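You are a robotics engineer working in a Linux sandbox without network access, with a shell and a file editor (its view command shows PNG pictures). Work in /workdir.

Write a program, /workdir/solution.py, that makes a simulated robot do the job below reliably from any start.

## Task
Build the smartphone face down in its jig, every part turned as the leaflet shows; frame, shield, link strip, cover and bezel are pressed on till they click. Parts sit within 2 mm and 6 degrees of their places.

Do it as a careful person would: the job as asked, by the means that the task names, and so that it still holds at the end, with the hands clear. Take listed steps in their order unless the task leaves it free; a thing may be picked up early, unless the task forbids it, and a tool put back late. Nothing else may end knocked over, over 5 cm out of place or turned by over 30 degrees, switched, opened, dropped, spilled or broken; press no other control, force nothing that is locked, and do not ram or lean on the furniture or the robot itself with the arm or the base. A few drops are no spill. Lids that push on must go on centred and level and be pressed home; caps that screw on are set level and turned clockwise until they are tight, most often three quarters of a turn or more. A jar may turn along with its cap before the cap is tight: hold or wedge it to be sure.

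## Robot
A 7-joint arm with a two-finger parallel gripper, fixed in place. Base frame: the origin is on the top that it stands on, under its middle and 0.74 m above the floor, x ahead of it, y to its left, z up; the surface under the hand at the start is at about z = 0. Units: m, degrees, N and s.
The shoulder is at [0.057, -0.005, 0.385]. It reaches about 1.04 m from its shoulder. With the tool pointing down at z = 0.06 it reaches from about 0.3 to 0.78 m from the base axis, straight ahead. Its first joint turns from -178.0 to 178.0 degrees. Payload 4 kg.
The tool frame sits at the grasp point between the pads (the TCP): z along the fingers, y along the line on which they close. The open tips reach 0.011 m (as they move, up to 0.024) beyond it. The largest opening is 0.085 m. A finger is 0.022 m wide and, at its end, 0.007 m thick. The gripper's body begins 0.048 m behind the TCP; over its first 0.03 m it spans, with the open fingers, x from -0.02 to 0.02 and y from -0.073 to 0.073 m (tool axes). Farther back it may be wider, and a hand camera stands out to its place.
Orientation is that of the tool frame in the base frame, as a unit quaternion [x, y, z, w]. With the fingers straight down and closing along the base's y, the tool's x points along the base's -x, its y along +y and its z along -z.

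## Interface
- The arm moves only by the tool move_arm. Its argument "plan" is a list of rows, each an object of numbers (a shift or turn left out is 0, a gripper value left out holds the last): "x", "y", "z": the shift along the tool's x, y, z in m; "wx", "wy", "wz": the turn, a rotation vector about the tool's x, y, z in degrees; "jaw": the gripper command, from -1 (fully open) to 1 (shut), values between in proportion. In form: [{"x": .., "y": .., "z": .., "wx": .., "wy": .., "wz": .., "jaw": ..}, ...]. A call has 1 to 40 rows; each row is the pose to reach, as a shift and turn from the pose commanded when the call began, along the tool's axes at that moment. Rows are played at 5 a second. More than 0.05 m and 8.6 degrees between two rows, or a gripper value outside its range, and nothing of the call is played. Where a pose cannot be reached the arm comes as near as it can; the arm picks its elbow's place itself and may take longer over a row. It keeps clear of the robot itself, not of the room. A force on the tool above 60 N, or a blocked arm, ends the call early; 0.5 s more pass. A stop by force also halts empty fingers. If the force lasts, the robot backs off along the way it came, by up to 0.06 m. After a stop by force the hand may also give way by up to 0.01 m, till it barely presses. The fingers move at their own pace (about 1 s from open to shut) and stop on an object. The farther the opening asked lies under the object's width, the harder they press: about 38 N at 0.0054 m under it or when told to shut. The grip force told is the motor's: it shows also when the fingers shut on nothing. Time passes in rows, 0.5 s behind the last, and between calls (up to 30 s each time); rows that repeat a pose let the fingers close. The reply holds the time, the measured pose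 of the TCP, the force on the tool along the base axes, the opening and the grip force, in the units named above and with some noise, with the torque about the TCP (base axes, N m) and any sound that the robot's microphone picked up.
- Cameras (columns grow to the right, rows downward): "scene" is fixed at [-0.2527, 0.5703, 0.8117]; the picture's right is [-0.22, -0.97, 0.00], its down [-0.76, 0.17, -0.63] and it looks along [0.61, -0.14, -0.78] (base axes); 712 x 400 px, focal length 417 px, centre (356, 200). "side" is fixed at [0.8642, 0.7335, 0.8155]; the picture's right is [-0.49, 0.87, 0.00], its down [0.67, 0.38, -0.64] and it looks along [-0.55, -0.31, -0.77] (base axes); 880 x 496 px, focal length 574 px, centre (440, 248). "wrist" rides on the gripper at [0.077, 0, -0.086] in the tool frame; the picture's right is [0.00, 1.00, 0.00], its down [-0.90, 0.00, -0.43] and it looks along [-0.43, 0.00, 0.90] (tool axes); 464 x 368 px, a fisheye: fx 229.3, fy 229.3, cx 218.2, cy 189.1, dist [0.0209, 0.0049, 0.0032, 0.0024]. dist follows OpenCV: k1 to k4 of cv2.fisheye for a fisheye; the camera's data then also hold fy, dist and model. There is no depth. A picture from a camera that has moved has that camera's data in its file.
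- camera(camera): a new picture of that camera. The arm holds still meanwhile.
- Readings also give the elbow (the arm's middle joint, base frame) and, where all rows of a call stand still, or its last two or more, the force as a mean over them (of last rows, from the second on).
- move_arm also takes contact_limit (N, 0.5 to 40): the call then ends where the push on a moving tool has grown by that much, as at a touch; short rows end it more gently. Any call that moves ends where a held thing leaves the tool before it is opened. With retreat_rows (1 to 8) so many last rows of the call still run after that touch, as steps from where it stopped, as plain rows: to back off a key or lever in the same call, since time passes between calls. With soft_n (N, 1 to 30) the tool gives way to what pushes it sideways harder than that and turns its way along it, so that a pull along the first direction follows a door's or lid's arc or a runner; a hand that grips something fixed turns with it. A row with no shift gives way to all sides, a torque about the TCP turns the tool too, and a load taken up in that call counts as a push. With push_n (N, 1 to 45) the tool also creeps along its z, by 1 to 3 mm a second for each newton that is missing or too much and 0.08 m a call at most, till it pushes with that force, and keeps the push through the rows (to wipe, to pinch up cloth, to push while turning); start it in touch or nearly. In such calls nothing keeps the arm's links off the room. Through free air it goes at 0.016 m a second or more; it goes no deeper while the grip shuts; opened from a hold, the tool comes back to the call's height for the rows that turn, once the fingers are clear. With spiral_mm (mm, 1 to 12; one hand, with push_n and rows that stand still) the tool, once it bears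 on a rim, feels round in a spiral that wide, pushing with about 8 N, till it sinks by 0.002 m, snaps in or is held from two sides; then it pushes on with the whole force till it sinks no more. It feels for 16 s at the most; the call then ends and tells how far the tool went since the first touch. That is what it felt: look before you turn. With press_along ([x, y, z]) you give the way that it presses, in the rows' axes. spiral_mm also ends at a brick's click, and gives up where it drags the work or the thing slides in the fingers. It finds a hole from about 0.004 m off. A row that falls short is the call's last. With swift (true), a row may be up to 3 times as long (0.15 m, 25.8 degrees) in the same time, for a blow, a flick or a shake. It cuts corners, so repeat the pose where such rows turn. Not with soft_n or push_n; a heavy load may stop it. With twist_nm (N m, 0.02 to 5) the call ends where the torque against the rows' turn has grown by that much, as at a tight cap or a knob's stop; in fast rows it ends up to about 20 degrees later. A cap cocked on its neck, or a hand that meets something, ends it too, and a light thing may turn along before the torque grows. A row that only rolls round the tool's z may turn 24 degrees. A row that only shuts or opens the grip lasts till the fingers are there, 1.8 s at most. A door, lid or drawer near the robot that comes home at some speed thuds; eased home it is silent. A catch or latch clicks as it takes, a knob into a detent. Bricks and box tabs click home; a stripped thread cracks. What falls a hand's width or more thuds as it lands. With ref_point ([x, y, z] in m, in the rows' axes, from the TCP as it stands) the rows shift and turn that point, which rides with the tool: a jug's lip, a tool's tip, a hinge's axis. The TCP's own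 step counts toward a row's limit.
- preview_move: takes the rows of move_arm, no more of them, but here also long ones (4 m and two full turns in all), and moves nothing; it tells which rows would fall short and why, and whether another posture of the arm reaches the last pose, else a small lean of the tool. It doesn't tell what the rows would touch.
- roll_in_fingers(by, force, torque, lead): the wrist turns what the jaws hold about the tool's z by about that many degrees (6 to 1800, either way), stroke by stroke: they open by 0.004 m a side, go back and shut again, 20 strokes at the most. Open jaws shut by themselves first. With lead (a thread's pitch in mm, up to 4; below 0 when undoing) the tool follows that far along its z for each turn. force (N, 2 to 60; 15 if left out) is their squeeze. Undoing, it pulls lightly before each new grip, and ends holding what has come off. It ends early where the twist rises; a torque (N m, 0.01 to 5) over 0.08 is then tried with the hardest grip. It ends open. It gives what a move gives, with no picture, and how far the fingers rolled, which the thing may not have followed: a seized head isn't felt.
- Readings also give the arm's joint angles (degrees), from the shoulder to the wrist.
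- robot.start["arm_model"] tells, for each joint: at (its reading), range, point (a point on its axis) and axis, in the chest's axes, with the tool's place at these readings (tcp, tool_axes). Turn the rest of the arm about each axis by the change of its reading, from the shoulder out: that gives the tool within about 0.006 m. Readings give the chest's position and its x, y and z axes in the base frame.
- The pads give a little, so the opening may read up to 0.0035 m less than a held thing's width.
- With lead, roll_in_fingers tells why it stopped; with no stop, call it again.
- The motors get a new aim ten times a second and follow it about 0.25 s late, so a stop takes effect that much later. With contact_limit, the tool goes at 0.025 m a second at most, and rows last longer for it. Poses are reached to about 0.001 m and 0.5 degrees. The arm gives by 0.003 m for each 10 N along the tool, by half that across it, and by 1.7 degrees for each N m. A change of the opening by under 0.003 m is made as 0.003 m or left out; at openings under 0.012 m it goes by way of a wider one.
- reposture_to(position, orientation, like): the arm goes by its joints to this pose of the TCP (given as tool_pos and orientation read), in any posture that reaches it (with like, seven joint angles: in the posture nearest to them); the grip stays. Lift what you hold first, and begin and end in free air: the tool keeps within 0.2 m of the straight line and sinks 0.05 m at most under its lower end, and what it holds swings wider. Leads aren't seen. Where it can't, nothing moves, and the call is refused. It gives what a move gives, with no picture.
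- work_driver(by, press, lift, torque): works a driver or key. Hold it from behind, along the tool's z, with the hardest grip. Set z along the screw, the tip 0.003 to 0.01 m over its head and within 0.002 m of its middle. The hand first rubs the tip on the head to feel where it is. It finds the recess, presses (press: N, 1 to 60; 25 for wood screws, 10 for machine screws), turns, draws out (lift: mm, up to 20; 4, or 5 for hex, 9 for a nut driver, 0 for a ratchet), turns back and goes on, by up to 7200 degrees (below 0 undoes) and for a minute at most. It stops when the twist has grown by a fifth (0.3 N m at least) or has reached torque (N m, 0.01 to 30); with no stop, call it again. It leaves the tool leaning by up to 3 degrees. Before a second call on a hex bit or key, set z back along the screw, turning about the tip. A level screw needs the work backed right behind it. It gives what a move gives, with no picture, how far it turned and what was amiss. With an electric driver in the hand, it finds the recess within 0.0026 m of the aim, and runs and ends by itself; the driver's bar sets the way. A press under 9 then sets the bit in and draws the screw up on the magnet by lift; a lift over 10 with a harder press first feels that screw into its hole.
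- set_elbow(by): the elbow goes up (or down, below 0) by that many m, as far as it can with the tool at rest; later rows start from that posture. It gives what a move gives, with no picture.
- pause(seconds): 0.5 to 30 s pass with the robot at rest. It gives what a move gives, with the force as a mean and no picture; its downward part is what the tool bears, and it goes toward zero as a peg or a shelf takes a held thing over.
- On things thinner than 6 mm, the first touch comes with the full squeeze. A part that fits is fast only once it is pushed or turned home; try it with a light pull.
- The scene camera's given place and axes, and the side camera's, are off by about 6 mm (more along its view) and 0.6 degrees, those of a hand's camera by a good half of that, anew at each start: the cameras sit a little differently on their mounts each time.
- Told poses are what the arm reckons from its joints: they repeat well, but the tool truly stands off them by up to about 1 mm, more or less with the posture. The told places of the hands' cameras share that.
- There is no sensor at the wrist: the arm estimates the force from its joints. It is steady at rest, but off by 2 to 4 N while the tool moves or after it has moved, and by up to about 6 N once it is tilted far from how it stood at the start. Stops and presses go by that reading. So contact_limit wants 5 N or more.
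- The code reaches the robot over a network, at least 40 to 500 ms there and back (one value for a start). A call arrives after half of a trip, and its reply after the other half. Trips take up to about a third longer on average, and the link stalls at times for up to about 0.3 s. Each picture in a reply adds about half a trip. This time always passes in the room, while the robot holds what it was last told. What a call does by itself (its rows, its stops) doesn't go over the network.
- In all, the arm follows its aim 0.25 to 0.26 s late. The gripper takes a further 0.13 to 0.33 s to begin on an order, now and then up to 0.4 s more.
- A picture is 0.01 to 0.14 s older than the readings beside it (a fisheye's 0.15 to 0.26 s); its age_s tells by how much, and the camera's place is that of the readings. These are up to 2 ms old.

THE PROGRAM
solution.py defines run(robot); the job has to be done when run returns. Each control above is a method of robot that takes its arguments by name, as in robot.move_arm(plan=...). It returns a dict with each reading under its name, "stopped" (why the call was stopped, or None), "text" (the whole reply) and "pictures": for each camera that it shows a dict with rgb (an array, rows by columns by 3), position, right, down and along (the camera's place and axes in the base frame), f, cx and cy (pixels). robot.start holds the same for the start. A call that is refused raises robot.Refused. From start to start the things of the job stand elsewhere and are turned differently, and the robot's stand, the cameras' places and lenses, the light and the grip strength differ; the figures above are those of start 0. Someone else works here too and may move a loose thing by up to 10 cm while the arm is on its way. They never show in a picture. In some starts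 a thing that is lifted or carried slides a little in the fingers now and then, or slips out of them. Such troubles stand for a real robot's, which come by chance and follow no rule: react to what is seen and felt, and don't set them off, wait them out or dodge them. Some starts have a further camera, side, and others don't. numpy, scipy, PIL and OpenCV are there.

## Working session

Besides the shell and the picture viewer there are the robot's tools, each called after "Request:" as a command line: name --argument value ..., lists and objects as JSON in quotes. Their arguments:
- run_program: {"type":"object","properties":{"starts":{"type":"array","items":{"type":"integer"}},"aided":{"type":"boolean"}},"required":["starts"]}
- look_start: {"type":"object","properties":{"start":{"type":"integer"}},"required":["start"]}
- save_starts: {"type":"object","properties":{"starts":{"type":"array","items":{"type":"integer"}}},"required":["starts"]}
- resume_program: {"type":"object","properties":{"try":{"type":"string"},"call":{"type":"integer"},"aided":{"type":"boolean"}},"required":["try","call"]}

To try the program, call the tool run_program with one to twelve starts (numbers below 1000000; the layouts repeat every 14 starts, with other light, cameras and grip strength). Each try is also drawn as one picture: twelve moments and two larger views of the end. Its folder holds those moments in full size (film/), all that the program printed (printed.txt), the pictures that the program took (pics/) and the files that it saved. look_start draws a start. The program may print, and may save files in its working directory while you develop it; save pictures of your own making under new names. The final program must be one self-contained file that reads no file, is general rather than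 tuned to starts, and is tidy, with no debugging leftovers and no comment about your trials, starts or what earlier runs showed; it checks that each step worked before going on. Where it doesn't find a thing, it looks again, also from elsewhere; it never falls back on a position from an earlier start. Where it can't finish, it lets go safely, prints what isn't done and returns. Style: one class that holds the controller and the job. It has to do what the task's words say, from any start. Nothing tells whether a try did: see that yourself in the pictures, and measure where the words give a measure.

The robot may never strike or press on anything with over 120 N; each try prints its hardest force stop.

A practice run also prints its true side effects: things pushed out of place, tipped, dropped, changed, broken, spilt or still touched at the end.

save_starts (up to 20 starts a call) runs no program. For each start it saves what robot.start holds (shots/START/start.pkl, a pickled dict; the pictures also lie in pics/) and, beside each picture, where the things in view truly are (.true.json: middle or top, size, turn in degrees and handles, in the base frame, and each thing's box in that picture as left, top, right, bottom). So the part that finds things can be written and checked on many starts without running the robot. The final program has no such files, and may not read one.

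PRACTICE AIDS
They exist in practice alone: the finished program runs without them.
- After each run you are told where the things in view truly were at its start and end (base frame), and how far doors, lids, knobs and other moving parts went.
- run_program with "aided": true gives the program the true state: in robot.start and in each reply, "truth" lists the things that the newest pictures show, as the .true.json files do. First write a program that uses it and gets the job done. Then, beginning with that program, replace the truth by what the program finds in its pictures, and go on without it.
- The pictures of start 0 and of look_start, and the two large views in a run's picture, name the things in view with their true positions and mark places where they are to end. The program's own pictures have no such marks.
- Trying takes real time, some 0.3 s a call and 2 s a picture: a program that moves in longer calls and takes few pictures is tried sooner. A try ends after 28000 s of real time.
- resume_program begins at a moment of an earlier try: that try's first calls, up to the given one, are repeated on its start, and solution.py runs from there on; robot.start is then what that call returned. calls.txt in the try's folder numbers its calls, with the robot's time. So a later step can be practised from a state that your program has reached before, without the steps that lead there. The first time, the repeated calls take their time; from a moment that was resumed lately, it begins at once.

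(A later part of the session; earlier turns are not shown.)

```bash
cd /workdir && cat src/50_plan.py src/60_job.py src/90_run.py
```

```text
    # ------------------------------------------------------------------ choosing a grip

    def finger_points(self, width, play, inset=-.3 * MM):
        """Points on the finger tips all the way from holding a width to being play wider, and on the rest of the hand."""
        across = np.arange(-inset, 8 * MM + play / 2, 1.2 * MM)
        reach = self.tip_reach(width + 2 * np.clip(across - 7 * MM, 0, play / 2))
        tips = [(x, side * (width / 2 + y), z) for x in np.linspace(-.0117, .0117, 17) for side in (-1, 1)
                for y, z in zip(across, reach)]
        flanks = [(x, y, z - rise) for x, y, z in tips if abs(x) > .011 for rise in (.003, .007, .012)]
        return np.r_[tips, flanks, self.hand_points(width + play)[8:]]

    def hold_pose(self, width, turn, offset=0.0, pitch=0.0, roll=0.0):
        """The tool's pose on a part, with the lowest corner of its finger tips level with the part's underside."""
        pose = self.pose(turn=(0, 0, turn)) @ self.pose((offset, 0, 0)) @ FACE_DOWN @ self.pose(turn=(roll, 0, 0))
        pose = pose @ self.pose(turn=(0, pitch, 0)) @ self.pose((.009 * np.clip(pitch / .3, -1, 1), 0, -self.tip_reach(width)))
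        corners = np.array([(x, y, self.tip_reach(width)) for x in (-.011, .011) for y in (-width / 2, width / 2)])
        return self.shifted(pose, (0, 0, -self.apply(pose, corners)[:, 2].min()))

    @functools.lru_cache(maxsize=None)
    def ways_to_hold(self, name):
        """The ways to put the fingers round a part, plainest first: (cost, width, pitch, roll, taking pose, setting pose)."""
        width, length = self.models[name]['shape'][0, 2:4]
        ways = []
        for turn in np.arange(4) * np.pi / 2:
            across, along = (length, width) if round(np.cos(turn)) else (width, length)
            if across < .061:
                span = max(6 * MM, .36 * along)
                for share, pitch, roll in itertools.product(np.linspace(-1, 1, 9), range(-50, 51, 10), (0, -4, 4, -9, 9, -15, 15)):
                    holds = [self.hold_pose(across, turn, share * span, pitch * DEG, lean * DEG) for lean in (roll, 0)]
                    cost = share ** 2 * (1 + 10 * span) + abs(pitch) / 15 + abs(roll) / 3
                    ways.append((cost, across, pitch * DEG, roll * DEG, *holds))
        return sorted(ways, key=lambda way: way[0])

    def plan_grip(self, name, pose, seat):
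        """The best way to take a part that lies at a pose and to set it on a seat, or None."""
        flank = FLANKS.get(name, MODELS[name][0][5]) * MM
        best = dict(cost=np.inf)
        for cost, width, pitch, roll, taking, setting in self.ways_to_hold(name):
            if cost >= best['cost']:
                break
            stretches = [np.linalg.norm(self.wrist_of(tool)) for tool in (pose @ taking, seat @ setting)]
            if not .247 < min(stretches) <= max(stretches) < .729:
                continue
            to_take = -self.headroom(self.apply(pose @ taking, self.finger_points(width, PLAY)), name).min()
            to_set = -self.headroom(self.apply(seat @ setting, self.finger_points(width, RELEASE, .5 * MM)), name).min()
            top = flank - BLUNT * np.cos(pitch) - width * abs(np.sin(roll))
            lift = max(to_take / pose[2, 2], min(to_set + .3 * MM, top - 1.2 * MM), top - min(3 * MM, flank + .4 * MM))
            bite, drop = top - lift, max(0, to_set - lift)
            if bite < -.5 * MM or drop > 2.6 * MM:
                continue
            taking, setting = self.shifted(taking, (0, 0, lift)), self.shifted(setting, (0, 0, lift))
            cost += 3 * max(0, 1.2 - bite / MM) + max(0, 2 - bite / MM) + drop / MM + sum(60 * max(0, s - .7) for s in stretches)
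            cost += sum(1.5 for other, hold in self.failed_holds if other == name and abs(hold - taking)[:3, :3].max() < .1)
            if cost < best['cost']:
                tools = [tool for end in (pose @ taking, seat @ setting) for tool in (end, self.lifted(end))]
                joints = [next(self.postures(tool), None) for tool in tools]
                if all(posture is not None for posture in joints):
                    cost += sum(abs(posture[2]) + max(0, abs(posture[6]) - 2.8) for posture in joints) / 2
                    cost += .1 * (abs(joints[0][6] - self.joints[6]) + abs(joints[2][6] - joints[0][6]))
                    if cost < best['cost'] and all(self.reaches(tool) for tool in tools):
                        best = dict(cost=cost, hold=taking, width=width, bite=bite)
        return best if 'hold' in best else None

    def free_spots(self, name):
        """Poses on the trays' stands where a part would lie firmly with nothing near it."""
        stands = [self.poses['large tray'] @ self.pose((x, 0, .011)) for x in (0, .046, .092)]
        stands += [self.stand_of(other) for other in STANDS]
        feet = np.array(list(itertools.product((-1, 1), (-1, 1), (0,)))) * self.models[name]['size'] * (
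            (.3, .48, 0) if name == 'cover' else .3)
        spots = [stand @ self.pose(turn=(0, 0, turn)) for stand in stands for turn in np.arange(4) * np.pi / 2]
        return [spot for spot in spots if abs(self.headroom(self.apply(spot, feet), name)).max() < .5 * MM
                and self.headroom(self.underside(name, spot, 3 * MM), name).min() > -.5 * MM
                and np.linalg.norm((spot - self.poses[name])[:2, 3]) > .01]

    def plan_detour(self, name):
        """The best free spot to move a part to, from which it can go on to its seat: (cost, spot, plan), or None."""
        options = []
        for spot in sorted(self.free_spots(name), key=lambda spot: np.linalg.norm((spot - self.poses[name])[:2, 3]))[:12]:
            plan = self.plan_grip(name, self.poses[name], spot)
            onward = plan and self.plan_grip(name, spot, self.seat_of(name))
            if onward:
                options.append((plan['cost'] + onward['cost'], spot, plan))
        return min(options, key=lambda option: option[0], default=None)

    def awkwardness(self, name, pose):
        """How hard a part would be to pick up at a pose. Where it can't be, the nearer its end is the better."""
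        plan = self.plan_grip(name, pose, pose)
        ends = self.apply(pose, np.array([(0, 1, 0), (0, -1, 0)]) * self.models[name]['size'][1])
        return plan['cost'] if plan else 30 + 100 * max(0, np.linalg.norm((ends - self.shoulder)[:, :2], axis=1).min() - .5)

    def plan_shove(self, name):
        """The pose to slide a part to, so that it becomes easier to pick up, or None."""
        pose = self.poses[name]
        inward = np.cross((0, 0, -1), self.outward(pose[:3, 3]))
        size = self.models[name]['size'][:2].mean()
        sunk = min(0, self.headroom(self.underside(name, pose, -1.5 * MM), name).min())
        options = [(self.awkwardness(name, pose) - .5, None)]
        for distance, bearing, turn in itertools.product(np.array([.1, .25, .4]) * size, range(0, 360, 60), (0, -15, 15, -30, 30)):
            shift = distance * self.pose(turn=(0, 0, bearing * DEG))[:3, :3] @ inward
            path = [self.pose(pose[:3, 3] + share * shift, (0, 0, share * turn * DEG)) @ self.pose(-pose[:3, 3]) @ pose for share in (.5, 1)]
            if all(self.headroom(self.underside(name, stop, -1.5 * MM), name).min() > sunk - MM for stop in path):
                options.append((self.awkwardness(name, path[1]) + distance / size + abs(turn) / 60, path[1]))
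        return min(options, key=lambda option: option[0])[1]

    # ------------------------------------------------------------------ carrying parts

    def take(self, name, plan, views):
        """Grips a part as planned and lifts it."""
        self.log('PLAN', name, fmt(self.poses[name]), 'hold', fmt(plan['hold'] @ FACE_DOWN), *(f'{k} {plan[k]:.4f}' for k in ('cost', 'width', 'bite')))
        width, planned = plan['width'], self.poses[name]
        self.open_to(width + PLAY)
        self.travel(planned @ plan['hold'])
        view = self.picture()
        if self.colour_score(name, planned, [view], self.occluders(name, planned)) < .5 * self.colour_score(name, planned, views, self.occluders(name, planned)):
            raise Trouble(f'the {name} is no longer where it was')
        pose, share = self.fit(name, planned, [view], (4, 4, .02, .05, .05, 4), (6, 4, 3, 2, 2), self.occluders(name, planned))
        self.log('last look', fmt(np.linalg.inv(planned) @ pose), share)
        self.place(name, pose)
        if share < .3 or np.linalg.norm((pose - planned)[:3, 3]) > 3 * MM:
            raise Trouble(f'the {name} is no longer where it was')
        tool = pose @ plan['hold']
        self.glide(self.shifted(tool, .008 * pose[:3, 2]), step=.012)
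        self.glide(tool, step=2 * MM, rest=3, contact_limit=7)
        if not self.reply['stopped']:
            self.settle(tool, .5 * MM, 1)
        self.log('at grip', fmt(np.linalg.inv(tool) @ self.tool))
        self.failed_holds.append((name, plan['hold']))
        squeeze = np.clip(1.5 * plan['bite'], 2.7 * MM, 3.5 * MM)
        self.open_to(width - squeeze)
        if self.reply['gripper_force'] < 5:
            self.open_to(width + RELEASE)
            self.open_to(width - squeeze - MM)
        self.log('closed', fmt(np.linalg.inv(tool) @ self.tool), self.width, self.reply['gripper_force'], self.force)
        if abs(self.width - width) > 2 * MM or self.reply['gripper_force'] < 2.5:
            self.open_to(width + PLAY)
            raise Trouble(f'the fingers missed the {name}')
        self.held, self.held_width = name, self.width
        self.grip = self.squared(np.linalg.inv(self.tool) @ pose)
        self.glide(self.shifted(self.aim, (0, 0, .008)), step=.003)
        self.rise()
        self.failed_holds.pop()

    def squared(self, grip):
        """A part's pose in the hand once the pads have centred it and laid its sides flat against them."""
        middle = self.pose((0, 0, self.models[self.held]['shape'][0, 5] / 2))
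        grip = grip @ middle
        axis = grip[:3, np.argmax(abs(grip[1, :2]))]
        grip[:3, :3] = self.pose(turn=np.cross(axis * np.sign(axis[1]), (0, 1, 0)))[:3, :3] @ grip[:3, :3]
        grip[1, 3] = 0
        return grip @ np.linalg.inv(middle)

    def track_held(self, view):
        """Corrects the held part's pose in the hand from a picture, also after it has slid or swung in the fingers."""
        name = self.held
        crosswise = abs(self.grip[1, 0]) > .7
        spread = (.4, 3, .3, 3, .5, 1) if crosswise else (3, .4, .3, .5, 3, 1)
        tip = self.pose((0, 0, self.tip_reach(self.width)))
        fits = []
        for swing, slide in itertools.product((0, -10, 10), (0, -4, 4)):
            start = self.tool @ tip @ self.pose((slide * MM, 0, 0), (0, swing * DEG, 0)) @ np.linalg.inv(tip) @ self.grip
            riders = [self.boxes_of(other, start @ np.linalg.inv(self.poses[name]) @ self.poses[other])
                      for other in self.fitted if self.rests_on(other, name)]
            pose, share = self.fit(name, start, [view], spread, (5, 4, 3, 2, 2), riders)
            fits.append((share * self.colour_score(name, pose, [view], riders) * (.8 if swing or slide else 1), pose))
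            if fits[0][0] > .45:
                break
        rating, pose = max(fits, key=lambda entry: entry[0])
        self.log('   grip', fmt(np.linalg.inv(self.poses[name]) @ pose), round(rating, 2), len(fits))
        if rating > .15:
            self.grip = np.linalg.inv(self.tool) @ pose
            self.place(name, pose)
        return rating > .15

    def rub(self, centre, radius):
        """Moves the tool once round a small level circle and back to its centre."""
        angles = np.linspace(0, 2.25 * np.pi, 10)
        self.follow([self.shifted(centre, (radius * np.cos(angle), radius * np.sin(angle), 0)) for angle in angles] + [centre] * 2)

    def set_in(self, name):
        """Carries the held part to its seat, lines it up by sight, lowers it and lets go."""
        rim = -self.headroom(self.underside(name, self.seat_of(name), 2 * MM), name).min()
        self.travel(self.seat_of(name) @ np.linalg.inv(self.grip))
        for height in (rim + .003, rim + .0015):
            view = self.picture()
            if not self.track_held(view):
                raise Trouble(f'the {name} does not show in the fingers')
            if self.track_phone([view]) < .3:
                self.find_phone()
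                self.travel(self.seat_of(name) @ np.linalg.inv(self.grip))
                self.track_phone([self.picture()])
            tool = self.seat_of(name) @ np.linalg.inv(self.grip)
            drop = max(0, -self.headroom(self.apply(tool, self.finger_points(self.width, RELEASE)), name).min())
            if drop > 4 * MM:
                raise Trouble(f'the {name} has shifted in the fingers')
            self.glide(self.shifted(tool, (0, 0, max(height, drop + MM))), step=.008, rest=2)
        floor = max(drop, HOVER if name in CLICKING else 0)
        self.log('above', 'rim', round(rim / MM, 1), 'drop', round(drop / MM, 1), fmt(np.linalg.inv(self.seat_of(name)) @ self.poses[name]))
        self.settle(self.shifted(tool, (0, 0, max(rim, floor) + .6 * MM)), .3 * MM, 4)
        for radius in (1.1 * MM, 1.8 * MM, 2.5 * MM, None):
            self.glide(self.shifted(self.aim, (0, 0, tool[2, 3] + floor - .8 * MM - self.aim[2, 3])), step=.7 * MM, rest=3, contact_limit=6)
            self.log('down', fmt(np.linalg.inv(self.seat_of(name)) @ self.poses[name]), self.force)
            if radius is None or rim < floor + MM or self.tool[2, 3] < tool[2, 3] + floor + min(1.3 * MM, (rim - floor) / 2):
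                break
            self.rub(self.shifted(tool, (0, 0, self.tool[2, 3] - 1.2 * MM - tool[2, 3])), radius)
            self.glide(self.shifted(self.tool, (0, 0, -.5 * MM)))
        self.release()
        self.place(name, self.seat_of(name))

    def release(self):
        self.held = None
        self.open_to(self.held_width + RELEASE)
        self.glide(self.shifted(self.aim, (0, 0, .008)), step=.003)
        self.rise()

    def set_down(self, spot=None):
        """Puts the held part down gently, on a spot or else right where it is."""
        name = self.held
        if spot is not None:
            self.travel(spot @ np.linalg.inv(self.grip))
            self.track_held(self.picture())
            self.glide(self.lifted(spot @ np.linalg.inv(self.grip)))
        points = np.r_[self.underside(name, self.poses[name]), self.apply(self.tool, self.finger_points(self.width, RELEASE))]
        fall = self.headroom(points, name).min()
        self.glide(self.shifted(self.aim, (0, 0, min(0, .005 - fall))), step=.008)
        self.glide(self.shifted(self.aim, (0, 0, -.001 - min(fall, .005))), step=MM, rest=2, contact_limit=6)
        self.release()

    def let_go(self):
        """Leaves the hand empty and raised."""
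        if self.held:
            name = self.held
            for spot in self.free_spots(name):
                if self.held and self.reaches(spot @ np.linalg.inv(self.grip)):
                    with contextlib.suppress(Trouble):
                        self.set_down(spot)
        with contextlib.suppress(Trouble):
            if self.held:
                self.set_down()
        with contextlib.suppress(Trouble):
            self.rise()

    # ------------------------------------------------------------------ pushing parts

    def touch_pose(self, name, opening, move):
        """A pose of the tool with its tips on the middle of a part's top, from which it can make a move."""
        pose, model = self.poses[name], self.models[name]
        height = model['shape'][self.top_plate(model, np.zeros((1, 2)))[0], 5] if name == 'cover' else model['size'][2]
        top = self.pose(self.apply(pose, np.array([0, 0, height])), (0, 0, self.yaw_of(pose)))
        turns = np.arange(0, 360, 15 if opening else 90) * DEG
        options = []
        for turn, pitch in itertools.product(turns, np.array([0, -10, 10, -20, 20, -30, 30, -40, 40, -50, 50]) * DEG):
            tool = top @ self.hold_pose(opening, turn, 0, pitch)
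            crowding = max(0, MM - self.headroom(self.apply(tool, self.finger_points(opening, 0)), name).min())
            stretch = max(np.linalg.norm(self.wrist_of(end)) for end in (tool, move @ tool))
            options.append((3 * abs(pitch) + 500 * crowding + 60 * max(0, stretch - .7) + .1 * abs(self.spin_of(tool) - self.joints[6]), tool))
        for _, tool in sorted(options, key=lambda option: option[0]):
            if all(self.reaches(end) for end in (tool, self.lifted(tool), move @ tool)):
                return tool
        raise OutOfReach(f'the {name} is out of reach')

    def slide(self, name, goal, wiggle=0.0):
        """Slides a part toward a pose with the finger tips resting on its top."""
        pose = self.poses[name]
        shift = (goal - pose)[:3, 3] * (1, 1, 0)
        turn = self.yaw_of(goal @ np.linalg.inv(pose))
        moves = [self.pose(pose[:3, 3] + share * shift, (0, 0, share * turn)) @ self.pose(-pose[:3, 3])
                 for share in np.linspace(0, 1.2, 4 + int(max(np.linalg.norm(shift) / (2 * MM), abs(turn) / (2 * DEG))))[:40]]
        opening = max(0, min(.04, self.models[name]['size'][:2].min() - .026))
        self.open_to(opening)
        tool = self.touch_pose(name, opening, moves[-1])
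        self.log('SLIDE', name, np.round(shift / MM, 1), round(turn / DEG), fmt(tool @ FACE_DOWN))
        self.travel(tool)
        self.glide(self.shifted(tool, (0, 0, .005)), step=.008)
        self.glide(self.shifted(tool, (0, 0, -.005)), step=.5 * MM, contact_limit=5)
        tool = self.shifted(tool, (0, 0, self.tool[2, 3] - 1.5 * MM - tool[2, 3]))
        self.follow([move @ tool for move in moves])
        self.log('slid', fmt(np.linalg.inv(self.aim) @ self.tool), self.force)
        if wiggle:
            self.rub(self.aim, wiggle)
        self.glide(self.shifted(self.aim, (0, 0, .008)), step=.003)
        self.rise()
        self.place(name, moves[int(.7 * len(moves))] @ pose)

    def press(self, name, force):
        """Presses on the middle of a part with the shut fingers."""
        self.open_to(0)
        tool = self.touch_pose(name, 0, np.eye(4))
        self.travel(tool)
        self.glide(self.shifted(tool, (0, 0, .004)), step=.008)
        self.glide(self.shifted(tool, (0, 0, -.004 - force / 2000)), step=.6 * MM, contact_limit=force)
        self.log('pressed', name, fmt(np.linalg.inv(tool) @ self.tool), self.force)
        self.glide(self.shifted(self.aim, (0, 0, .008)), step=.002)
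        self.rise()

    def press_strip(self, force):
        """Presses on the link strip with one finger while the other, on the shield, keeps the main board from tipping."""
        ends = self.apply(self.poses['main board'], np.array([(-10, 6, 7.5), (-3, -41, 7.5)]) * MM)
        way = ends[1] - ends[0]
        opening = np.linalg.norm(way) - .007
        self.open_to(opening)
        tools = [self.pose(ends.mean(0), (0, 0, np.arctan2(way[1], way[0]))) @ self.hold_pose(opening, turn) for turn in (-np.pi / 2, np.pi / 2)]
        tool = min(tools, key=lambda tool: abs(self.spin_of(tool)) + 10 * (not self.reaches(tool)))
        self.travel(tool)
        self.glide(self.shifted(tool, (0, 0, .003)), step=.008, rest=2)
        snaps, drift = self.snaps, np.zeros(3)
        for depth in np.arange(0, 40, 2) * MM:
            self.glide(self.shifted(tool, drift - (0, 0, depth)), step=1.5 * MM, rest=3)
            error = (tool - self.tool)[:3, 3]
            drift += np.clip(.5 * error * (1, 1, 0), -MM, MM)
            if self.snaps > snaps or self.force[2] > force or error[2] > .009 or self.reply['stopped']:
                break
        self.log('pressed strip', round(depth / MM), np.round(error / MM, 1), self.force, self.snaps - snaps)
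        self.glide(self.shifted(tool, (0, 0, .004)), step=3 * MM)
        self.rise()

    # ------------------------------------------------------------------ the job

    def move_aside(self, name, views, detour):
        """Moves a part to a free stand, or slides it to where it is easier to pick up."""
        if detour and self.awkwardness(name, self.poses[name]) < AWKWARD + 3:
            goal = None
        else:
            goal = self.plan_shove(name)
        if goal is not None:
            self.slide(name, goal)
        elif detour:
            self.take(name, detour[2], views)
            self.set_down(detour[1])
        else:
            raise Trouble(f'the fingers find no room at the {name}')

    def bring(self, name, views):
        """Sets a part on its seat, or else does one thing that makes way for that."""
        for other in self.lying_on(name):
            views = self.locate(other)
            if other in self.lying_on(name):
                return self.move_aside(other, views, self.plan_detour(other))
            return None
        plan = self.plan_grip(name, self.poses[name], self.seat_of(name))
        if not plan or plan['cost'] > AWKWARD:
            detour = self.plan_detour(name)
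            self.log('awkward', plan and plan['cost'], detour and detour[0])
            if not plan or self.awkwardness(name, self.poses[name]) > AWKWARD + 3 and self.plan_shove(name) is not None:
                return self.move_aside(name, views, detour)
        self.take(name, plan, views)
        return self.set_in(name)

    def install(self, name):
        """Works on a part till it is seen on its seat and, if it is one that clicks, has been heard to."""
        snaps, presses, nudges = self.snaps, 0, 0
        for _ in range(14):
            try:
                self.open_to(.085)
                views = self.locate(name)
                if self.distance_to_seat(name, self.poses[name]) > .006:
                    self.bring(name, views)
                    continue
                aside, turned, raised = self.misfit(name, views)
                waiting = name in CLICKING and self.snaps == snaps
                slack = 1 + nudges / 3
                if aside > 1.1 * MM * slack or turned > 3 * DEG * slack or raised > 1.3 * MM * slack + HOVER * waiting:
                    self.log('NUDGE', name)
                    nudges += 1
                    if (turned > 15 * DEG or self.seats[name][0] == 'main board') and self.plan_grip(name, self.poses[name], self.seat_of(name)):
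                        self.bring(name, views)
                    else:
                        self.slide(name, self.seat_of(name), 1.2 * MM)
                elif waiting and presses < 3:
                    presses += 1
                    if name == 'link strip':
                        self.press_strip(43 + 3 * presses)
                    else:
                        self.press(name, 25 + 5 * presses)
                else:
                    if waiting:
                        print(f'no click was heard from the {name}')
                    return
            except Trouble as trouble:
                print(f'{trouble}; trying again')
                self.let_go()
        raise Trouble(f'the {name} could not be put in its place')

    def prepare(self):
        """Gets to know the bench."""
        for attempt in range(3):
            try:
                self.calibrate(self.find_jig())
                break
            except Trouble:
                if attempt == 2:
                    raise
        self.survey()
        self.find_leaflet()
        self.find_trays()
        self.take_stock()

    def build(self):
        """Does the whole job, and leaves the hand empty and clear of it."""
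        try:
            self.prepare()
            for name, base, place in STEPS:
                self.log('=====', name)
                self.seats[name] = base, place
                self.fitted.discard(name)
                self.install(name)
                self.fitted.add(name)
            print('the phone is built')
        except Trouble as trouble:
            print(f'{trouble}; not done: {", ".join(name for name in PARTS if name not in self.fitted)}')
        self.let_go()
        with contextlib.suppress(Trouble):
            self.open_to(.085)
            self.glide(self.shifted(self.aim, (0, 0, max(0, .12 - self.lowest(self.aim)))))


def run(robot):
    PhoneBuilder(robot).build()
```

```bash
cd /workdir && sed -n 48,150p src/40_find.py
```

```text
    def colours_at(self, view, points):
        return self.sample(view, self.project(view, points)[0][None])[0]

    def feel_height(self, point):
        """The height at which the shut fingers touch a surface that is seen at a point."""
        self.open_to(0)
        tool = self.pose(point + (0, 0, self.tip_reach(0)), (0, 0, self.yaw_of(self.tool @ FACE_DOWN))) @ FACE_DOWN
        self.travel(tool)
        self.glide(self.shifted(tool, (0, 0, .008)), step=.008)
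        self.glide(self.shifted(tool, (0, 0, -.012)), step=.6 * MM, contact_limit=6)
        touched = self.reply['stopped']
        height = self.tool[2, 3] - self.tip_reach(0)
        self.glide(self.lifted(self.tool), step=.012)
        self.open_to(.085)
        if not touched:
            raise Trouble('the fingers felt nothing where the jig was seen')
        return height

    def fixed_views(self):
        """New pictures from the cameras that stand in the room."""
        return [self.view_of(self.robot.camera(camera=name)['pictures'][name]) for name in self.cameras]

    def survey(self, rows=(-.04,)):
        """Looks over the bench on both sides of the jig."""
        self.overview = []
        for y, x in itertools.product(rows, (0, -.22, -.44, .22, .44)):
            with contextlib.suppress(OutOfReach):
                self.overview.append(self.look_at(self.apply(self.poses['jig'], np.array([x, y, .01])), .27))

    def overview_of(self, pose, radius=.24):
        return [view for view in self.overview if np.linalg.norm((view['middle'] - pose[:3, 3])[:2]) < radius]

    def find_leaflet(self):
        """Finds the leaflet, which leans back behind the jig, by its pale face and the table round its foot."""
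        lean = self.pose(turn=(62 * DEG, 0, 0)) @ self.pose((0, LEAFLET[1], 0))
        face = self.apply(lean, np.stack(np.meshgrid(np.linspace(-.2, .2, 15), (-.14, -.125, -.08), 0), -1).reshape(-1, 3))
        ground = np.array([(x, y, 0) for x in np.linspace(-.2, .2, 15) for y in (-.008, -.02)]
                          + [(a * x, y, 0) for a in (-1, 1) for x in (.22, .235) for y in (0, .01, .02)])
        options = np.array([self.poses['jig'] @ self.pose((x, y, 0), (0, 0, yaw * DEG)) for x, y, yaw in itertools.product(
            np.arange(-.12, .121, .015), np.arange(.11, .3, .01), range(-27, 28, 3))])
        points = np.einsum('nij,pj->npi', options[:, :3, :3], np.r_[face, ground]) + options[:, None, :3, 3]
        score = 0
        for view in self.fixed_views() + self.overview:
            pixels, seen = self.project(view, points)
            rgb = self.sample(view, pixels)
            paleness = self.likeness(rgb, 'white') - self.likeness(rgb, 'table')
            score = score + (seen * paleness) @ np.r_[np.ones(len(face)), -np.ones(len(ground))]
        self.leaflet = options[np.argmax(score)] @ lean

    def find_trays(self):
        """Finds the two blue trays. The small one is known by the parts on its stands."""
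        found = sorted((guess for view in self.overview for guess in self.candidates(
            'large tray', view, view['middle'], .12, .008, 1)), key=lambda guess: -guess[0])
        first = found[0][1]
        second = next((pose for _, pose in found if np.linalg.norm(pose[:3, 3] - first[:3, 3]) > .25), first)
        options = []
        for places in ((first, second), (second, first)):
            for name, pose in zip(TRAYS, places):
                pose[2, 3] = self.table
                self.poses[name] = self.turned_like(name, pose, self.poses['jig'])
                self.track_tray(name, self.overview_of(pose, .3), 15)
            stocked = sum(self.colour_score(name, self.stand_of(name), self.overview_of(self.stand_of(name))) for name in STANDS)
            options.append((stocked, dict(self.poses)))
        self.poses = max(options, key=lambda option: option[0])[1]

    def track_tray(self, name, views, slack):
        """Corrects a tray's pose, which may be off by about slack mm."""
        pose, share = self.fit(name, self.poses[name], views, (slack, slack, .01, .01, .01, slack / 2),
                               (14, 12, 9, 6, 4, 3, 2) if slack > 5 else (6, 4, 3, 2), self.occluders(name, self.poses[name]))
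        if slack > 5 or share > .4:
            self.poses[name] = pose

    # ------------------------------------------------------------------ what lies where

    def rests_on(self, name, base):
        """Whether a thing is the base, or has been fitted onto it directly or through others."""
        return name == base or name in self.fitted and self.rests_on(self.seats[name][0], base)

    def place(self, name, pose):
        """Notes a thing's pose, and moves along what has been fitted onto it."""
        moved = pose @ np.linalg.inv(self.poses[name])
        for other in self.poses:
            if self.rests_on(other, name):
                self.poses[other] = moved @ self.poses[other]

    def seat_of(self, name):
        base, place = self.seats[name]
        return self.poses[base] @ self.pose(np.array(place) * MM)

    def stand_of(self, name):
        return self.poses['small tray'] @ self.pose(np.r_[STANDS[name][:2], 11] * MM)

    def top_of(self, name, pose):
        return self.apply(pose, np.array([0, 0, self.models[name]['points'][:, 2].mean()]))

    def underside(self, name, pose, margin=0.0):
        """Points all over a part's underside, and as far beyond its edges as the margin says."""
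        sides = [np.linspace(-half, half, int(half / .002) + 4) for half in self.models[name]['size'][:2] / 2 + margin]
        return self.apply(pose, np.stack(np.meshgrid(*sides, 0), -1).reshape(-1, 3))

    def turned_like(self, name, pose, reference):
        """Of the turns in which a thing looks the same, the one nearest to a reference."""
        step = 2 * np.pi / SYMMETRY.get(name, 1)
```

```bash
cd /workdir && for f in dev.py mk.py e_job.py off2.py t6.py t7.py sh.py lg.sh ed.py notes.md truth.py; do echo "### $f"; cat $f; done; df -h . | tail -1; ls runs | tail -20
```

```text
### dev.py

import pickle, time, base64, zlib, traceback
def fmt(T): return f"{np.round(T[:3,3]*1e3,2).tolist()} {Rotation.from_matrix(T[:3,:3]).as_euler('ZYX',degrees=True).round(1).tolist()}"
class Dev(PhoneBuilder):
    calls = 0
    npic = 0
    def log(self, *a):
        with open('log.txt', 'a') as f: print(f"[{self.calls} t{self.reply['t']}]", *a, file=f)
    def command(self, control, **k):
        try: super().command(control, **k)
        except OutOfReach as e: self.log('  refused', e, k.get('position'), np.round(k.get('like', 0))); raise
        self.calls += 1
        r = self.reply
        extra = [l for l in r['text'].split('\n') if l.split(':')[0] not in KNOWN]
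        with open('trace.txt', 'a') as f:
            print(self.calls, r['t'], control, len(k.get('plan', ())), {a: b for a, b in k.items() if a not in ('plan', 'position', 'orientation', 'like')}, fmt(self.tool @ FACE_DOWN), 'w', r['width'], r['gripper_force'], 'F', self.force.tolist(), 'q', r['joint angles'], r['stopped'], extra, file=f)
        if r['stopped'] or extra: self.log('  !', control, r['stopped'], extra)
    def view_of(self, picture, hand=None):
        v = super().view_of(picture, hand); self.calls += 1; self.npic += 1
        v['id'] = self.calls
        pickle.dump(dict(picture=picture, tool=self.tool, width=self.width, hand=hand is not None, mount=self.mount, poses=dict(self.poses), held=self.held, grip=self.grip, fitted=set(self.fitted), seats=dict(self.seats)), open(f'v{self.calls:04d}.pkl', 'wb'))
        return v
    def fit(self, name, pose, views, spread, *a, **k):
        T, s = super().fit(name, pose, views, spread, *a, **k)
        if not getattr(self, 'quiet', 0): self.log('  fit', name, [v['id'] for v in views], spread, fmt(T), round(s, 2), ('mount ' + fmt(self.mount)) if k.get('calibrate') else '')
        return T, s
    def reaches(self, tool):
        r = super().reaches(tool)
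        if next(self.postures(tool), None) is not None and np.linalg.norm(tool[:2, 3]) <= .42: self.calls += 1
        return r
    def install(self, name):
        self.command('pause', seconds=.5); self.checkpoint(name)
        return super().install(name)
    def prepare(self):
        self.quiet = 1; super().prepare(); self.quiet = 0
    def let_go(self):
        import sys
        self.log('TROUBLE', sys.exc_info()[1]); super().let_go()
    def checkpoint(self, tag):
        st = {k: v for k, v in self.__dict__.items() if k not in ('robot', 'models', 'reply', 'attitudes') and not callable(v)}
        pickle.dump(st, open(f'ck_{self.calls:04d}_{tag}.pkl'.replace(' ', '_'), 'wb'))
    @classmethod
    def make(cls, robot, state):
        if state is None: return cls(robot)
        self = cls.__new__(cls); self.robot = robot
        self.attitudes = {name: self.build_attitudes(name) for name in MODELS}; self.models = {name: a[0] for name, a in self.attitudes.items()}; self.astray = set(); self.shoved = []
        self.__dict__.update(pickle.loads(zlib.decompress(base64.b64decode(state))))
        if 'tool_pos' in robot.start: self.note(robot.start)
        if not hasattr(self, 'aim'): self.aim = self.tool
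        return self
KNOWN = {'stops so far','t','tool_pos','orientation','force','mean force','moment','width','gripper_force','joint angles','elbow',"joints allow a turn about the tool's z of",'chest position','chest axes'}
def tr(b,*keys):
    r=b.robot.camera(camera='wrist'); b.calls+=1
    T=r.get('truth') or []
    if isinstance(T,dict): T=T.get('things',T)
    for t in T:
        if any(k in t['name'] for k in keys): b.log('   TRUE',{k:v for k,v in t.items() if k not in('box','size')})
### mk.py
"""mk.py [exp.py [checkpoint.pkl]] : builds solution.py"""
import sys,glob,base64,zlib
s=''.join(open(f).read() for f in sorted(glob.glob('src/*.py')))
if len(sys.argv)>1:
    state=repr(base64.b64encode(zlib.compress(open(sys.argv[2],'rb').read())).decode()) if len(sys.argv)>2 else 'None'
    s+=open('dev.py').read()+f'\nSTATE={state}\n'+open(sys.argv[1]).read()
else:
    s=''.join(l for l in s.splitlines(True) if not l.strip().startswith('self.log('))
open('solution.py','w').write(s)
compile(s,'solution.py','exec')
### e_job.py
def run(robot):
    b=Dev.make(robot,STATE)
    try:
        if STATE is not None:
            global STEPS
            i=next(i for i,s in enumerate(STEPS) if s[0] not in b.fitted and b.seats[s[0]]==s[1:]); STEPS=STEPS[i:]; b.prepare=lambda:None
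        b.build()
    except Exception: print(traceback.format_exc()[-700:])
### off2.py
import pickle,glob,json,numpy as np,cv2,time,sys,os
os.chdir('/workdir')
exec(compile(''.join(open(f).read() for f in sorted(glob.glob('src/*.py'))),'src','exec'))
from viz import save,grid
from truth import truth
class R0:
    class Refused(Exception): pass
    def preview_move(s,plan): return dict(text='every row is in reach')
    def __init__(s,n=0): s.start=pickle.load(open(f'shots/{n}/start.pkl','rb'))
PhoneBuilder.log=lambda self,*a: print(*a)
def new(n=0): return PhoneBuilder(R0(n))
def ck(run,tag):
    b=new(); b.__dict__.update(pickle.load(open(sorted(glob.glob(f'{rd(run)}/ck_*{tag}*.pkl'))[0],'rb'))); return b
def rd(run): return sorted(glob.glob(f"runs/{run[0]:03d}_start{run[1]}" if isinstance(run,tuple) else f"runs/{int(run):03d}_*"))[0]
def raw(run,i): return pickle.load(open(f'{rd(run)}/v{i:04d}.pkl','rb'))
def ids(run): return [int(f[-8:-4]) for f in sorted(glob.glob(f'{rd(run)}/v*.pkl'))]
def lv(b,run,i,state=False):
    o=raw(run,i)
    if state: b.mount,b.poses,b.held,b.grip,b.fitted=o['mount'],dict(o['poses']),o['held'],o['grip'],set(o.get('fitted',o.get('done',()))); b.seats.update(o.get('seats',{})); b.tool=o['tool']; b.width=o['width']
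    v=b.view_of(o['picture'],b.hand_boxes(o['tool'],o['width']) if o['hand'] else None); v['id']=i; v['tool']=o['tool']
    return v
def fmt(T): return f"{np.round(T[:3,3]*1e3,2).tolist()} {Rotation.from_matrix(T[:3,:3]).as_euler('ZYX',degrees=True).round(1).tolist()}"
def draw(b,name,T,v,scale=4,pad=14,bodies=()):
    pts,g,f,w,t=b.match_edges(name,T,v,2,bodies)
    allp=b.project(v,b.apply(T,b.models[name]['points']))[0]
    lo=np.maximum(allp.min(0)-pad,0).astype(int); hi=np.minimum(allp.max(0)+pad,v['rgb'].shape[1::-1]).astype(int)
    if (hi<=lo).any(): return np.zeros((10,10,3),np.uint8)
    if scale>20: scale=scale/(hi-lo).max()
    im=cv2.resize(v['rgb'][lo[1]:hi[1],lo[0]:hi[0]],None,fx=scale,fy=scale,interpolation=cv2.INTER_CUBIC)
    for u,ff,ww in zip(b.project(v,pts)[0],f,w):
        c=(0,255,0) if abs(ff)<.8 and ww>.1 else (255,0,255)
        cv2.circle(im,tuple(np.round(((u-lo+.5)*scale-.5)*16).astype(int)),14,c,-1,cv2.LINE_AA,4)
    return im
### t6.py
from off2 import *
b=ck((15,12),'survey'); b.fitted=set(); b.failed_holds=[]; b.seats={name: (base, place) for name, base, place in reversed(STEPS)}
def show(p): return p and f"hold {fmt(p['hold']@FACE_DOWN)} "+' '.join(f'{k} {p[k]:.4f}' for k in ('cost','width','bite'))
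for name,base,place in STEPS:
    b.seats[name]=base,place; b.fitted.discard(name)
    b.place(name,b.grounded(name,b.poses[name],[]) if 0 else b.poses[name])
    t=time.time(); p=b.plan_grip(name,b.poses[name],b.seat_of(name)); print(name,show(p),b.lying_on(name),round(time.time()-t,1))
    if name=='cover':
        t=time.time(); d=b.plan_detour(name); print('  detour',d and (d[0],fmt(d[1]),show(d[2])),round(time.time()-t,1))
        t=time.time(); g=b.plan_shove(name); print('  shove',fmt(b.poses[name]),g is not None and fmt(g),round(time.time()-t,1))
    b.place(name,b.seat_of(name)); b.fitted.add(name)
    if name in CLICKING: print('   touch',fmt(np.linalg.inv(b.poses[name])@b.touch_pose(name,0,np.eye(4))@FACE_DOWN))
### t7.py
from off2 import *
import re
def cases(run,name):
    out=[]
    for l in open(rd(run)+'/log.txt'):
        m=re.match(r'\[(\d+) t[\d.]+\] RATING '+name+r' ([\d.]+) (\[.*?\]) (\[.*?\])',l)
        if m:
            i=int(m[1]); I=[k for k in ids(run) if k<=i][-2:]
            T=np.eye(4); T[:3,3]=np.array(eval(m[3]))*MM; T[:3,:3]=Rotation.from_euler('ZYX',eval(m[4]),degrees=True).as_matrix()
            out.append((I,float(m[2]),T))
    return out
def load(run,I):
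    b=ck(run,'display'); V=[lv(b,run,i,True) for i in I]; return b,V
def breakdown(b,name,pose,views,bodies):
    model=b.models[name]
    grid = np.stack(np.meshgrid(*[np.linspace(-.46, .46, 31) * side for side in model['size'][:2]]), -1).reshape(-1, 2)
    plates = b.top_plate(model, grid)
    points = b.apply(pose, np.c_[grid, model['shape'][plates, 5] + .1 * MM])[plates >= 0]
    colours = np.array(model['colours'])[plates[plates >= 0]]
    s=''
    for c in sorted(set(colours)):
        R=[]
        for v in views:
            px,seen=b.project(v,points); seen&=~b.hidden(points,b.eye_of(v)[:3,3],list(bodies)+[v['hand']]); R.append(b.sample(v,px[None])[0][seen&(colours==c)])
        R=np.vstack(R)
        if len(R): s+=f' {c}:{b.likeness(R,c).mean():.2f}{np.median(R,0).astype(int).tolist()}'
    return s
if __name__=='__main__':
  ims=[]
  for name,runs in (('bezel',[(33,9),(33,6),(33,8)]),('gold camera',[(33,5),(33,9)]),('charging board',[(33,5),(33,9)]),('main board',[(33,8)])):
    for run in runs:
        C=cases(run,name)
        for I,r,T in ([c for c in C if c[1]>.2][:1]+[c for c in C if c[1]>.2][-1:] if name!='main board' else [c for c in C if c[1]>.2][-5::2]):
            b,V=load(run,I); b.place(name,T); bod=b.occluders(name,T)
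            _,sh=b.fit(name,T,V,(2,2,2,3,3,3),(2,2),bod)
            print(name,run,I,r,'share %.2f'%sh,breakdown(b,name,T,V,bod))
            ims.append(draw(b,name,T,V[0],300,8,bod))
  save('tmp/a.png',grid(ims,6))
### sh.py
"""sh.py run ids... : raw wrist pictures side by side"""
from off2 import *
run=sys.argv[1]; run=tuple(map(int,run.split(':'))) if ':' in run else int(run)
ims=[]
for i in map(int,sys.argv[2:]):
    im=cv2.resize(raw(run,i)['picture']['rgb'],None,fx=1.4,fy=1.4,interpolation=cv2.INTER_CUBIC); cv2.putText(im,str(i),(5,25),0,.8,(255,255,0),2); ims.append(im)
save('tmp/a.png',grid(ims,min(3,len(ims))))
### lg.sh
#!/bin/bash
# lg.sh run start : short log
d=$(ls -d runs/$(printf %03d $1)_start$2); grep -v '  fit ' $d/log.txt | sed 's/np.float64//g; s/np.int64//g; s/array//g; s/  */ /g; s/, /,/g; s/stopped in row \([0-9]*\): the force on the tool changed[^[]*/row\1 /; s/ t[0-9.]*\]/]/' | grep -v '! move_arm row[0-9]* \[\]' | cut -c1-${W:-170}
### ed.py
def sub(f,a,b):
    f='src/'+f; s=open(f).read(); assert s.count(a)==1,(f,a,s.count(a)); open(f,'w').write(s.replace(a,b))
def between(f,a,b,new):
    f='src/'+f; s=open(f).read(); i=s.index(a); j=s.index(b,i) if b else len(s); open(f,'w').write(s[:i]+new+s[j:])
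### notes.md
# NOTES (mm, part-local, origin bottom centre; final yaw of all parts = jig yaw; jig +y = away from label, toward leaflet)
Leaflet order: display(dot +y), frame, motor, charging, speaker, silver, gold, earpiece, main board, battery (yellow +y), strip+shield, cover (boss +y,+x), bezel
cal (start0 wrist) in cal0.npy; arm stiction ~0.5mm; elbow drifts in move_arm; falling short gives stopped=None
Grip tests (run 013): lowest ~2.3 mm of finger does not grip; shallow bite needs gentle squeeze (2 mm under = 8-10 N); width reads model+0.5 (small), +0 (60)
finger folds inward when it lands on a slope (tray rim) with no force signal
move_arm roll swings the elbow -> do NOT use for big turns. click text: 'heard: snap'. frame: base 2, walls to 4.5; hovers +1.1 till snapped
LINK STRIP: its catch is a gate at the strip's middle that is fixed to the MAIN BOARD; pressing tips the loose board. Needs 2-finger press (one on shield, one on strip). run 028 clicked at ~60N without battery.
### truth.py
import json,glob,numpy as np
NAMES={'phone jig':'jig','display panel':'display','phone frame':'frame','teal phone cover':'cover','copper shield':'shield','black loudspeaker':'loudspeaker','blue charging board':'charging board','vibration motor':'motor','green main board':'main board','white earpiece':'earpiece','gold camera':'gold camera','silver camera':'silver camera','flat phone battery':'battery','orange link strip':'link strip','camera bezel':'bezel','smartphone leaflet':'leaflet'}
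def truth(s):
    out={}
    for f in glob.glob(f'shots/{s}/pics/*.true.json'):
        for t in json.load(open(f))['things']:
            n=NAMES.get(t['name'],t['name'])
            if 'tray' in n: n='small tray' if t['size'][1]>0.2 else 'large tray'
            out[n]=t
    return out
if __name__=='__main__':
  for s in range(14):
    T=truth(s); print('---',s,[n for n in T if n not in NAMES.values()])
    for n in ('jig','leaflet','small tray','large tray','display','frame','cover','battery','shield','bezel','link strip','main board'):
        if n in T:
            t=T[n]; c=t['centre']; r=np.hypot(c[0]-.06,c[1]); az=np.degrees(np.arctan2(c[1],c[0]-.06))
            print(f"{n[:5]}({c[0]:.3f},{c[1]:.3f},{c[2]*1e3:.0f}) y{t['yaw']:.0f} t{t['tilt']} r{r:.2f} a{az:.0f}",end=' | ')
    print()
/dev/vda        252G  7.2G   74G   9% /
029_start0
029_start12
029_start14
029_start26
029_start34
029_start4
029_start48
030_start0
030_start12
030_start14
030_start26
030_start4
031_start34
032_start34
033_start0
033_start12
033_start5
033_start6
033_start8
033_start9
```

```bash
cd /workdir && python3 - <<'E'
import cv2,numpy as np,glob
ims=[]
for s in (2,4,5,11):
    im=cv2.imread(f'shots/{s}/pics/'+[f.split('/')[-1] for f in glob.glob(f'shots/{s}/pics/*scene.png')][0])
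    im=cv2.resize(im,None,fx=1.3,fy=1.3,interpolation=cv2.INTER_CUBIC); cv2.putText(im,str(s),(5,25),0,.8,(0,255,255),2); ims.append(im)
cv2.imwrite('tmp/a.png',np.vstack([np.hstack(ims[:2]),np.hstack(ims[2:])]))
E
python3 truth.py | cut -c1-700
```

```text
--- 0 ['large tray']
leafl(0.384,0.065,133) y-166 t0 r0.33 a11 | large(0.576,0.348,6) y-176 t0 r0.62 a34 | displ(0.196,0.511,7) y-97 t10 r0.53 a75 | frame(0.586,0.417,14) y108 t2 r0.67 a38 | cover(0.668,0.354,9) y-176 t0 r0.70 a30 | batte(0.395,0.505,2) y-87 t0 r0.61 a56 | shiel(0.032,0.313,12) y180 t0 r0.31 a95 | bezel(0.180,0.389,13) y180 t0 r0.41 a73 | link (-0.008,0.403,12) y180 t0 r0.41 a100 | main (0.105,0.313,14) y180 t0 r0.32 a82 | 
--- 1 ['small tray']
jig(0.440,0.305,13) y180 t0 r0.49 a39 | small(0.200,0.325,7) y-180 t0 r0.35 a67 | displ(0.569,0.312,13) y28 t0 r0.60 a32 | frame(0.754,0.400,16) y-25 t0 r0.80 a30 | cover(0.779,0.384,9) y-177 t0 r0.82 a28 | batte(0.116,0.445,10) y-111 t13 r0.45 a83 | shiel(0.132,0.263,12) y-180 t0 r0.27 a75 | bezel(0.280,0.339,13) y-180 t0 r0.40 a57 | link (0.092,0.353,12) y-180 t0 r0.35 a85 | main (0.205,0.263,14) y-180 t0 r0.30 a61 | 
--- 2 ['small tray']
jig(0.562,-0.131,13) y135 t0 r0.52 a-15 | small(0.400,0.058,7) y140 t0 r0.34 a10 | displ(0.704,-0.203,13) y104 t0 r0.68 a-17 | frame(0.823,-0.282,15) y149 t2 r0.81 a-20 | cover(0.856,-0.340,9) y149 t0 r0.87 a-23 | batte(0.438,0.217,2) y-156 t0 r0.44 a30 | shiel(0.427,-0.025,12) y-165 t0 r0.37 a-4 | bezel(0.470,0.018,13) y140 t0 r0.41 a3 | link (0.334,0.148,12) y140 t0 r0.31 a28 | main (0.364,0.007,14) y140 t0 r0.30 a1 | 
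--- 3 []
jig(0.491,-0.131,13) y135 t0 r0.45 a-17 | leafl(0.264,-0.288,133) y126 t0 r0.35 a-55 | displ(0.680,-0.176,13) y-79 t0 r0.64 a-16 | frame(0.762,-0.300,16) y130 t3 r0.76 a-23 | cover(0.775,-0.335,9) y148 t0 r0.79 a-25 | batte(0.558,0.059,2) y177 t0 r0.50 a7 | shiel(0.345,-0.033,10) y-148 t23 r0.29 a-7 | bezel(0.402,0.007,13) y135 t0 r0.34 a1 | link (0.279,0.149,12) y135 t0 r0.26 a34 | main (0.296,0.006,14) y135 t0 r0.24 a1 | 
--- 4 []
jig(0.562,-0.131,13) y135 t0 r0.52 a-15 | leafl(0.332,-0.275,133) y143 t0 r0.39 a-45 | displ(0.765,-0.184,9) y-54 t6 r0.73 a-15 | frame(0.726,-0.366,13) y101 t0 r0.76 a-29 | cover(0.809,-0.419,9) y134 t0 r0.86 a-29 | batte(0.579,0.072,8) y-175 t9 r0.52 a8 | shiel(0.315,0.057,12) y135 t0 r0.26 a13 | bezel(0.473,0.006,13) y135 t0 r0.41 a1 | link (0.350,0.149,12) y135 t0 r0.33 a27 | main (0.366,0.006,14) y135 t0 r0.31 a1 | 
--- 5 ['small tray']
jig(0.562,-0.131,13) y135 t0 r0.52 a-15 | small(0.405,0.058,7) y137 t0 r0.35 a10 | displ(0.869,-0.302,15) y-179 t0 r0.86 a-20 | frame(0.728,-0.204,13) y-57 t0 r0.70 a-17 | cover(0.853,-0.300,9) y156 t0 r0.85 a-21 | batte(0.395,0.232,10) y-79 t12 r0.41 a35 | shiel(0.312,0.059,12) y137 t0 r0.26 a13 | bezel(0.473,0.014,13) y137 t0 r0.41 a2 | link (0.344,0.152,12) y137 t0 r0.32 a28 | main (0.366,0.009,14) y137 t0 r0.31 a2 | 
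--- 6 []
jig(0.390,0.305,13) y180 t0 r0.45 a43 | leafl(0.391,0.018,133) y166 t0 r0.33 a3 | displ(0.451,0.460,8) y61 t6 r0.60 a50 | frame(0.599,0.303,13) y90 t0 r0.62 a29 | cover(0.726,0.336,9) y-178 t0 r0.75 a27 | batte(0.347,0.451,2) y58 t0 r0.53 a58 | shiel(0.203,0.269,9) y140 t19 r0.30 a62 | bezel(0.221,0.337,13) y178 t0 r0.37 a64 | link (0.034,0.357,12) y178 t0 r0.36 a94 | main (0.144,0.264,14) y178 t0 r0.28 a72 | 
--- 7 ['small tray']
jig(0.390,0.305,13) y180 t0 r0.45 a43 | small(0.150,0.325,7) y180 t0 r0.34 a75 | displ(0.582,0.227,13) y97 t0 r0.57 a24 | frame(0.669,0.373,14) y-56 t2 r0.71 a31 | cover(0.762,0.343,9) y-172 t0 r0.78 a26 | batte(-0.017,0.316,10) y154 t12 r0.33 a104 | shiel(0.082,0.263,12) y180 t0 r0.26 a85 | bezel(0.230,0.339,13) y180 t0 r0.38 a63 | link (0.042,0.353,12) y180 t0 r0.35 a93 | main (0.155,0.263,14) y180 t0 r0.28 a70 | 
--- 8 ['small tray']
small(0.336,0.194,7) y135 t0 r0.34 a35 | displ(0.681,0.004,11) y-42 t9 r0.62 a0 | frame(0.764,-0.132,15) y-40 t3 r0.72 a-11 | cover(0.762,-0.197,9) y140 t0 r0.73 a-16 | batte(0.512,-0.136,9) y44 t15 r0.47 a-17 | shiel(0.345,0.113,9) y38 t21 r0.31 a22 | bezel(0.402,0.148,13) y135 t0 r0.37 a23 | link (0.279,0.291,12) y135 t0 r0.36 a53 | main (0.296,0.147,14) y135 t0 r0.28 a32 | 
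--- 9 ['large tray']
jig(0.421,-0.060,13) y135 t0 r0.37 a-9 | large(0.625,-0.224,6) y140 t0 r0.61 a-22 | displ(0.756,-0.290,13) y27 t5 r0.75 a-23 | frame(0.553,-0.247,13) y-122 t0 r0.55 a-27 | cover(0.696,-0.283,9) y140 t0 r0.70 a-24 | batte(0.445,0.138,2) y139 t0 r0.41 a20 | shiel(0.286,0.046,10) y119 t29 r0.23 a12 | bezel(0.332,0.077,13) y135 t0 r0.28 a16 | link (0.209,0.220,12) y135 t0 r0.27 a56 | main (0.225,0.076,14) y135 t0 r0.18 a25 | 
--- 10 []
jig(0.491,-0.060,13) y135 t0 r0.44 a-8 | leafl(0.293,-0.248,133) y125 t0 r0.34 a-47 | displ(0.639,-0.136,13) y143 t0 r0.59 a-13 | frame(0.736,-0.198,15) y-114 t2 r0.70 a-16 | cover(0.787,-0.246,9) y143 t0 r0.77 a-19 | batte(0.431,0.043,11) y23 t8 r0.37 a7 | shiel(0.245,0.143,12) y134 t0 r0.23 a38 | bezel(0.402,0.089,13) y134 t0 r0.35 a15 | link (0.282,0.234,12) y134 t0 r0.32 a47 | main (0.295,0.091,14) y134 t0 r0.25 a21 | 
--- 11 ['small tray']
jig(0.491,-0.060,13) y135 t0 r0.44 a-8 | small(0.329,0.144,7) y131 t0 r0.31 a28 | displ(0.556,-0.193,13) y-11 t0 r0.53 a-21 | frame(0.723,-0.198,15) y-45 t2 r0.69 a-17 | cover(0.782,-0.229,9) y148 t0 r0.76 a-18 | batte(0.596,-0.094,13) y124 t0 r0.54 a-10 | shiel(0.392,0.123,9) y34 t26 r0.35 a20 | bezel(0.400,0.100,13) y128 t27 r0.35 a16 | link (0.280,0.244,12) y131 t0 r0.33 a48 | main (0.286,0.100,14) y131 t0 r0.25 a24 | 
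--- 12 ['small tray']
jig(0.490,0.305,13) y180 t0 r0.53 a35 | small(0.241,0.324,7) y178 t0 r0.37 a61 | displ(0.629,0.308,13) y178 t0 r0.65 a28 | frame(0.727,0.363,13) y129 t0 r0.76 a29 | cover(0.814,0.299,9) y177 t0 r0.81 a22 | batte(0.579,0.466,2) y-73 t0 r0.70 a42 | shiel(0.171,0.264,12) y178 t0 r0.29 a67 | bezel(0.322,0.336,13) y178 t0 r0.43 a52 | link (0.134,0.356,12) y178 t0 r0.36 a78 | main (0.244,0.262,14) y178 t0 r0.32 a55 | 
--- 13 []
jig(0.440,0.305,13) y180 t0 r0.49 a39 | leafl(0.469,0.026,133) y-174 t0 r0.41 a4 | displ(0.603,0.403,12) y17 t9 r0.68 a37 | frame(0.749,0.286,15) y155 t2 r0.75 a23 | cover(0.799,0.321,9) y-174 t0 r0.81 a23 | batte(-0.026,0.356,2) y132 t0 r0.37 a104 | shiel(0.123,0.282,10) y-52 t28 r0.29 a77 | bezel(0.263,0.344,13) y-180 t0 r0.40 a59 | link (0.075,0.357,12) y-180 t0 r0.36 a88 | main (0.188,0.268,14) y-180 t0 r0.30 a64 | 
```

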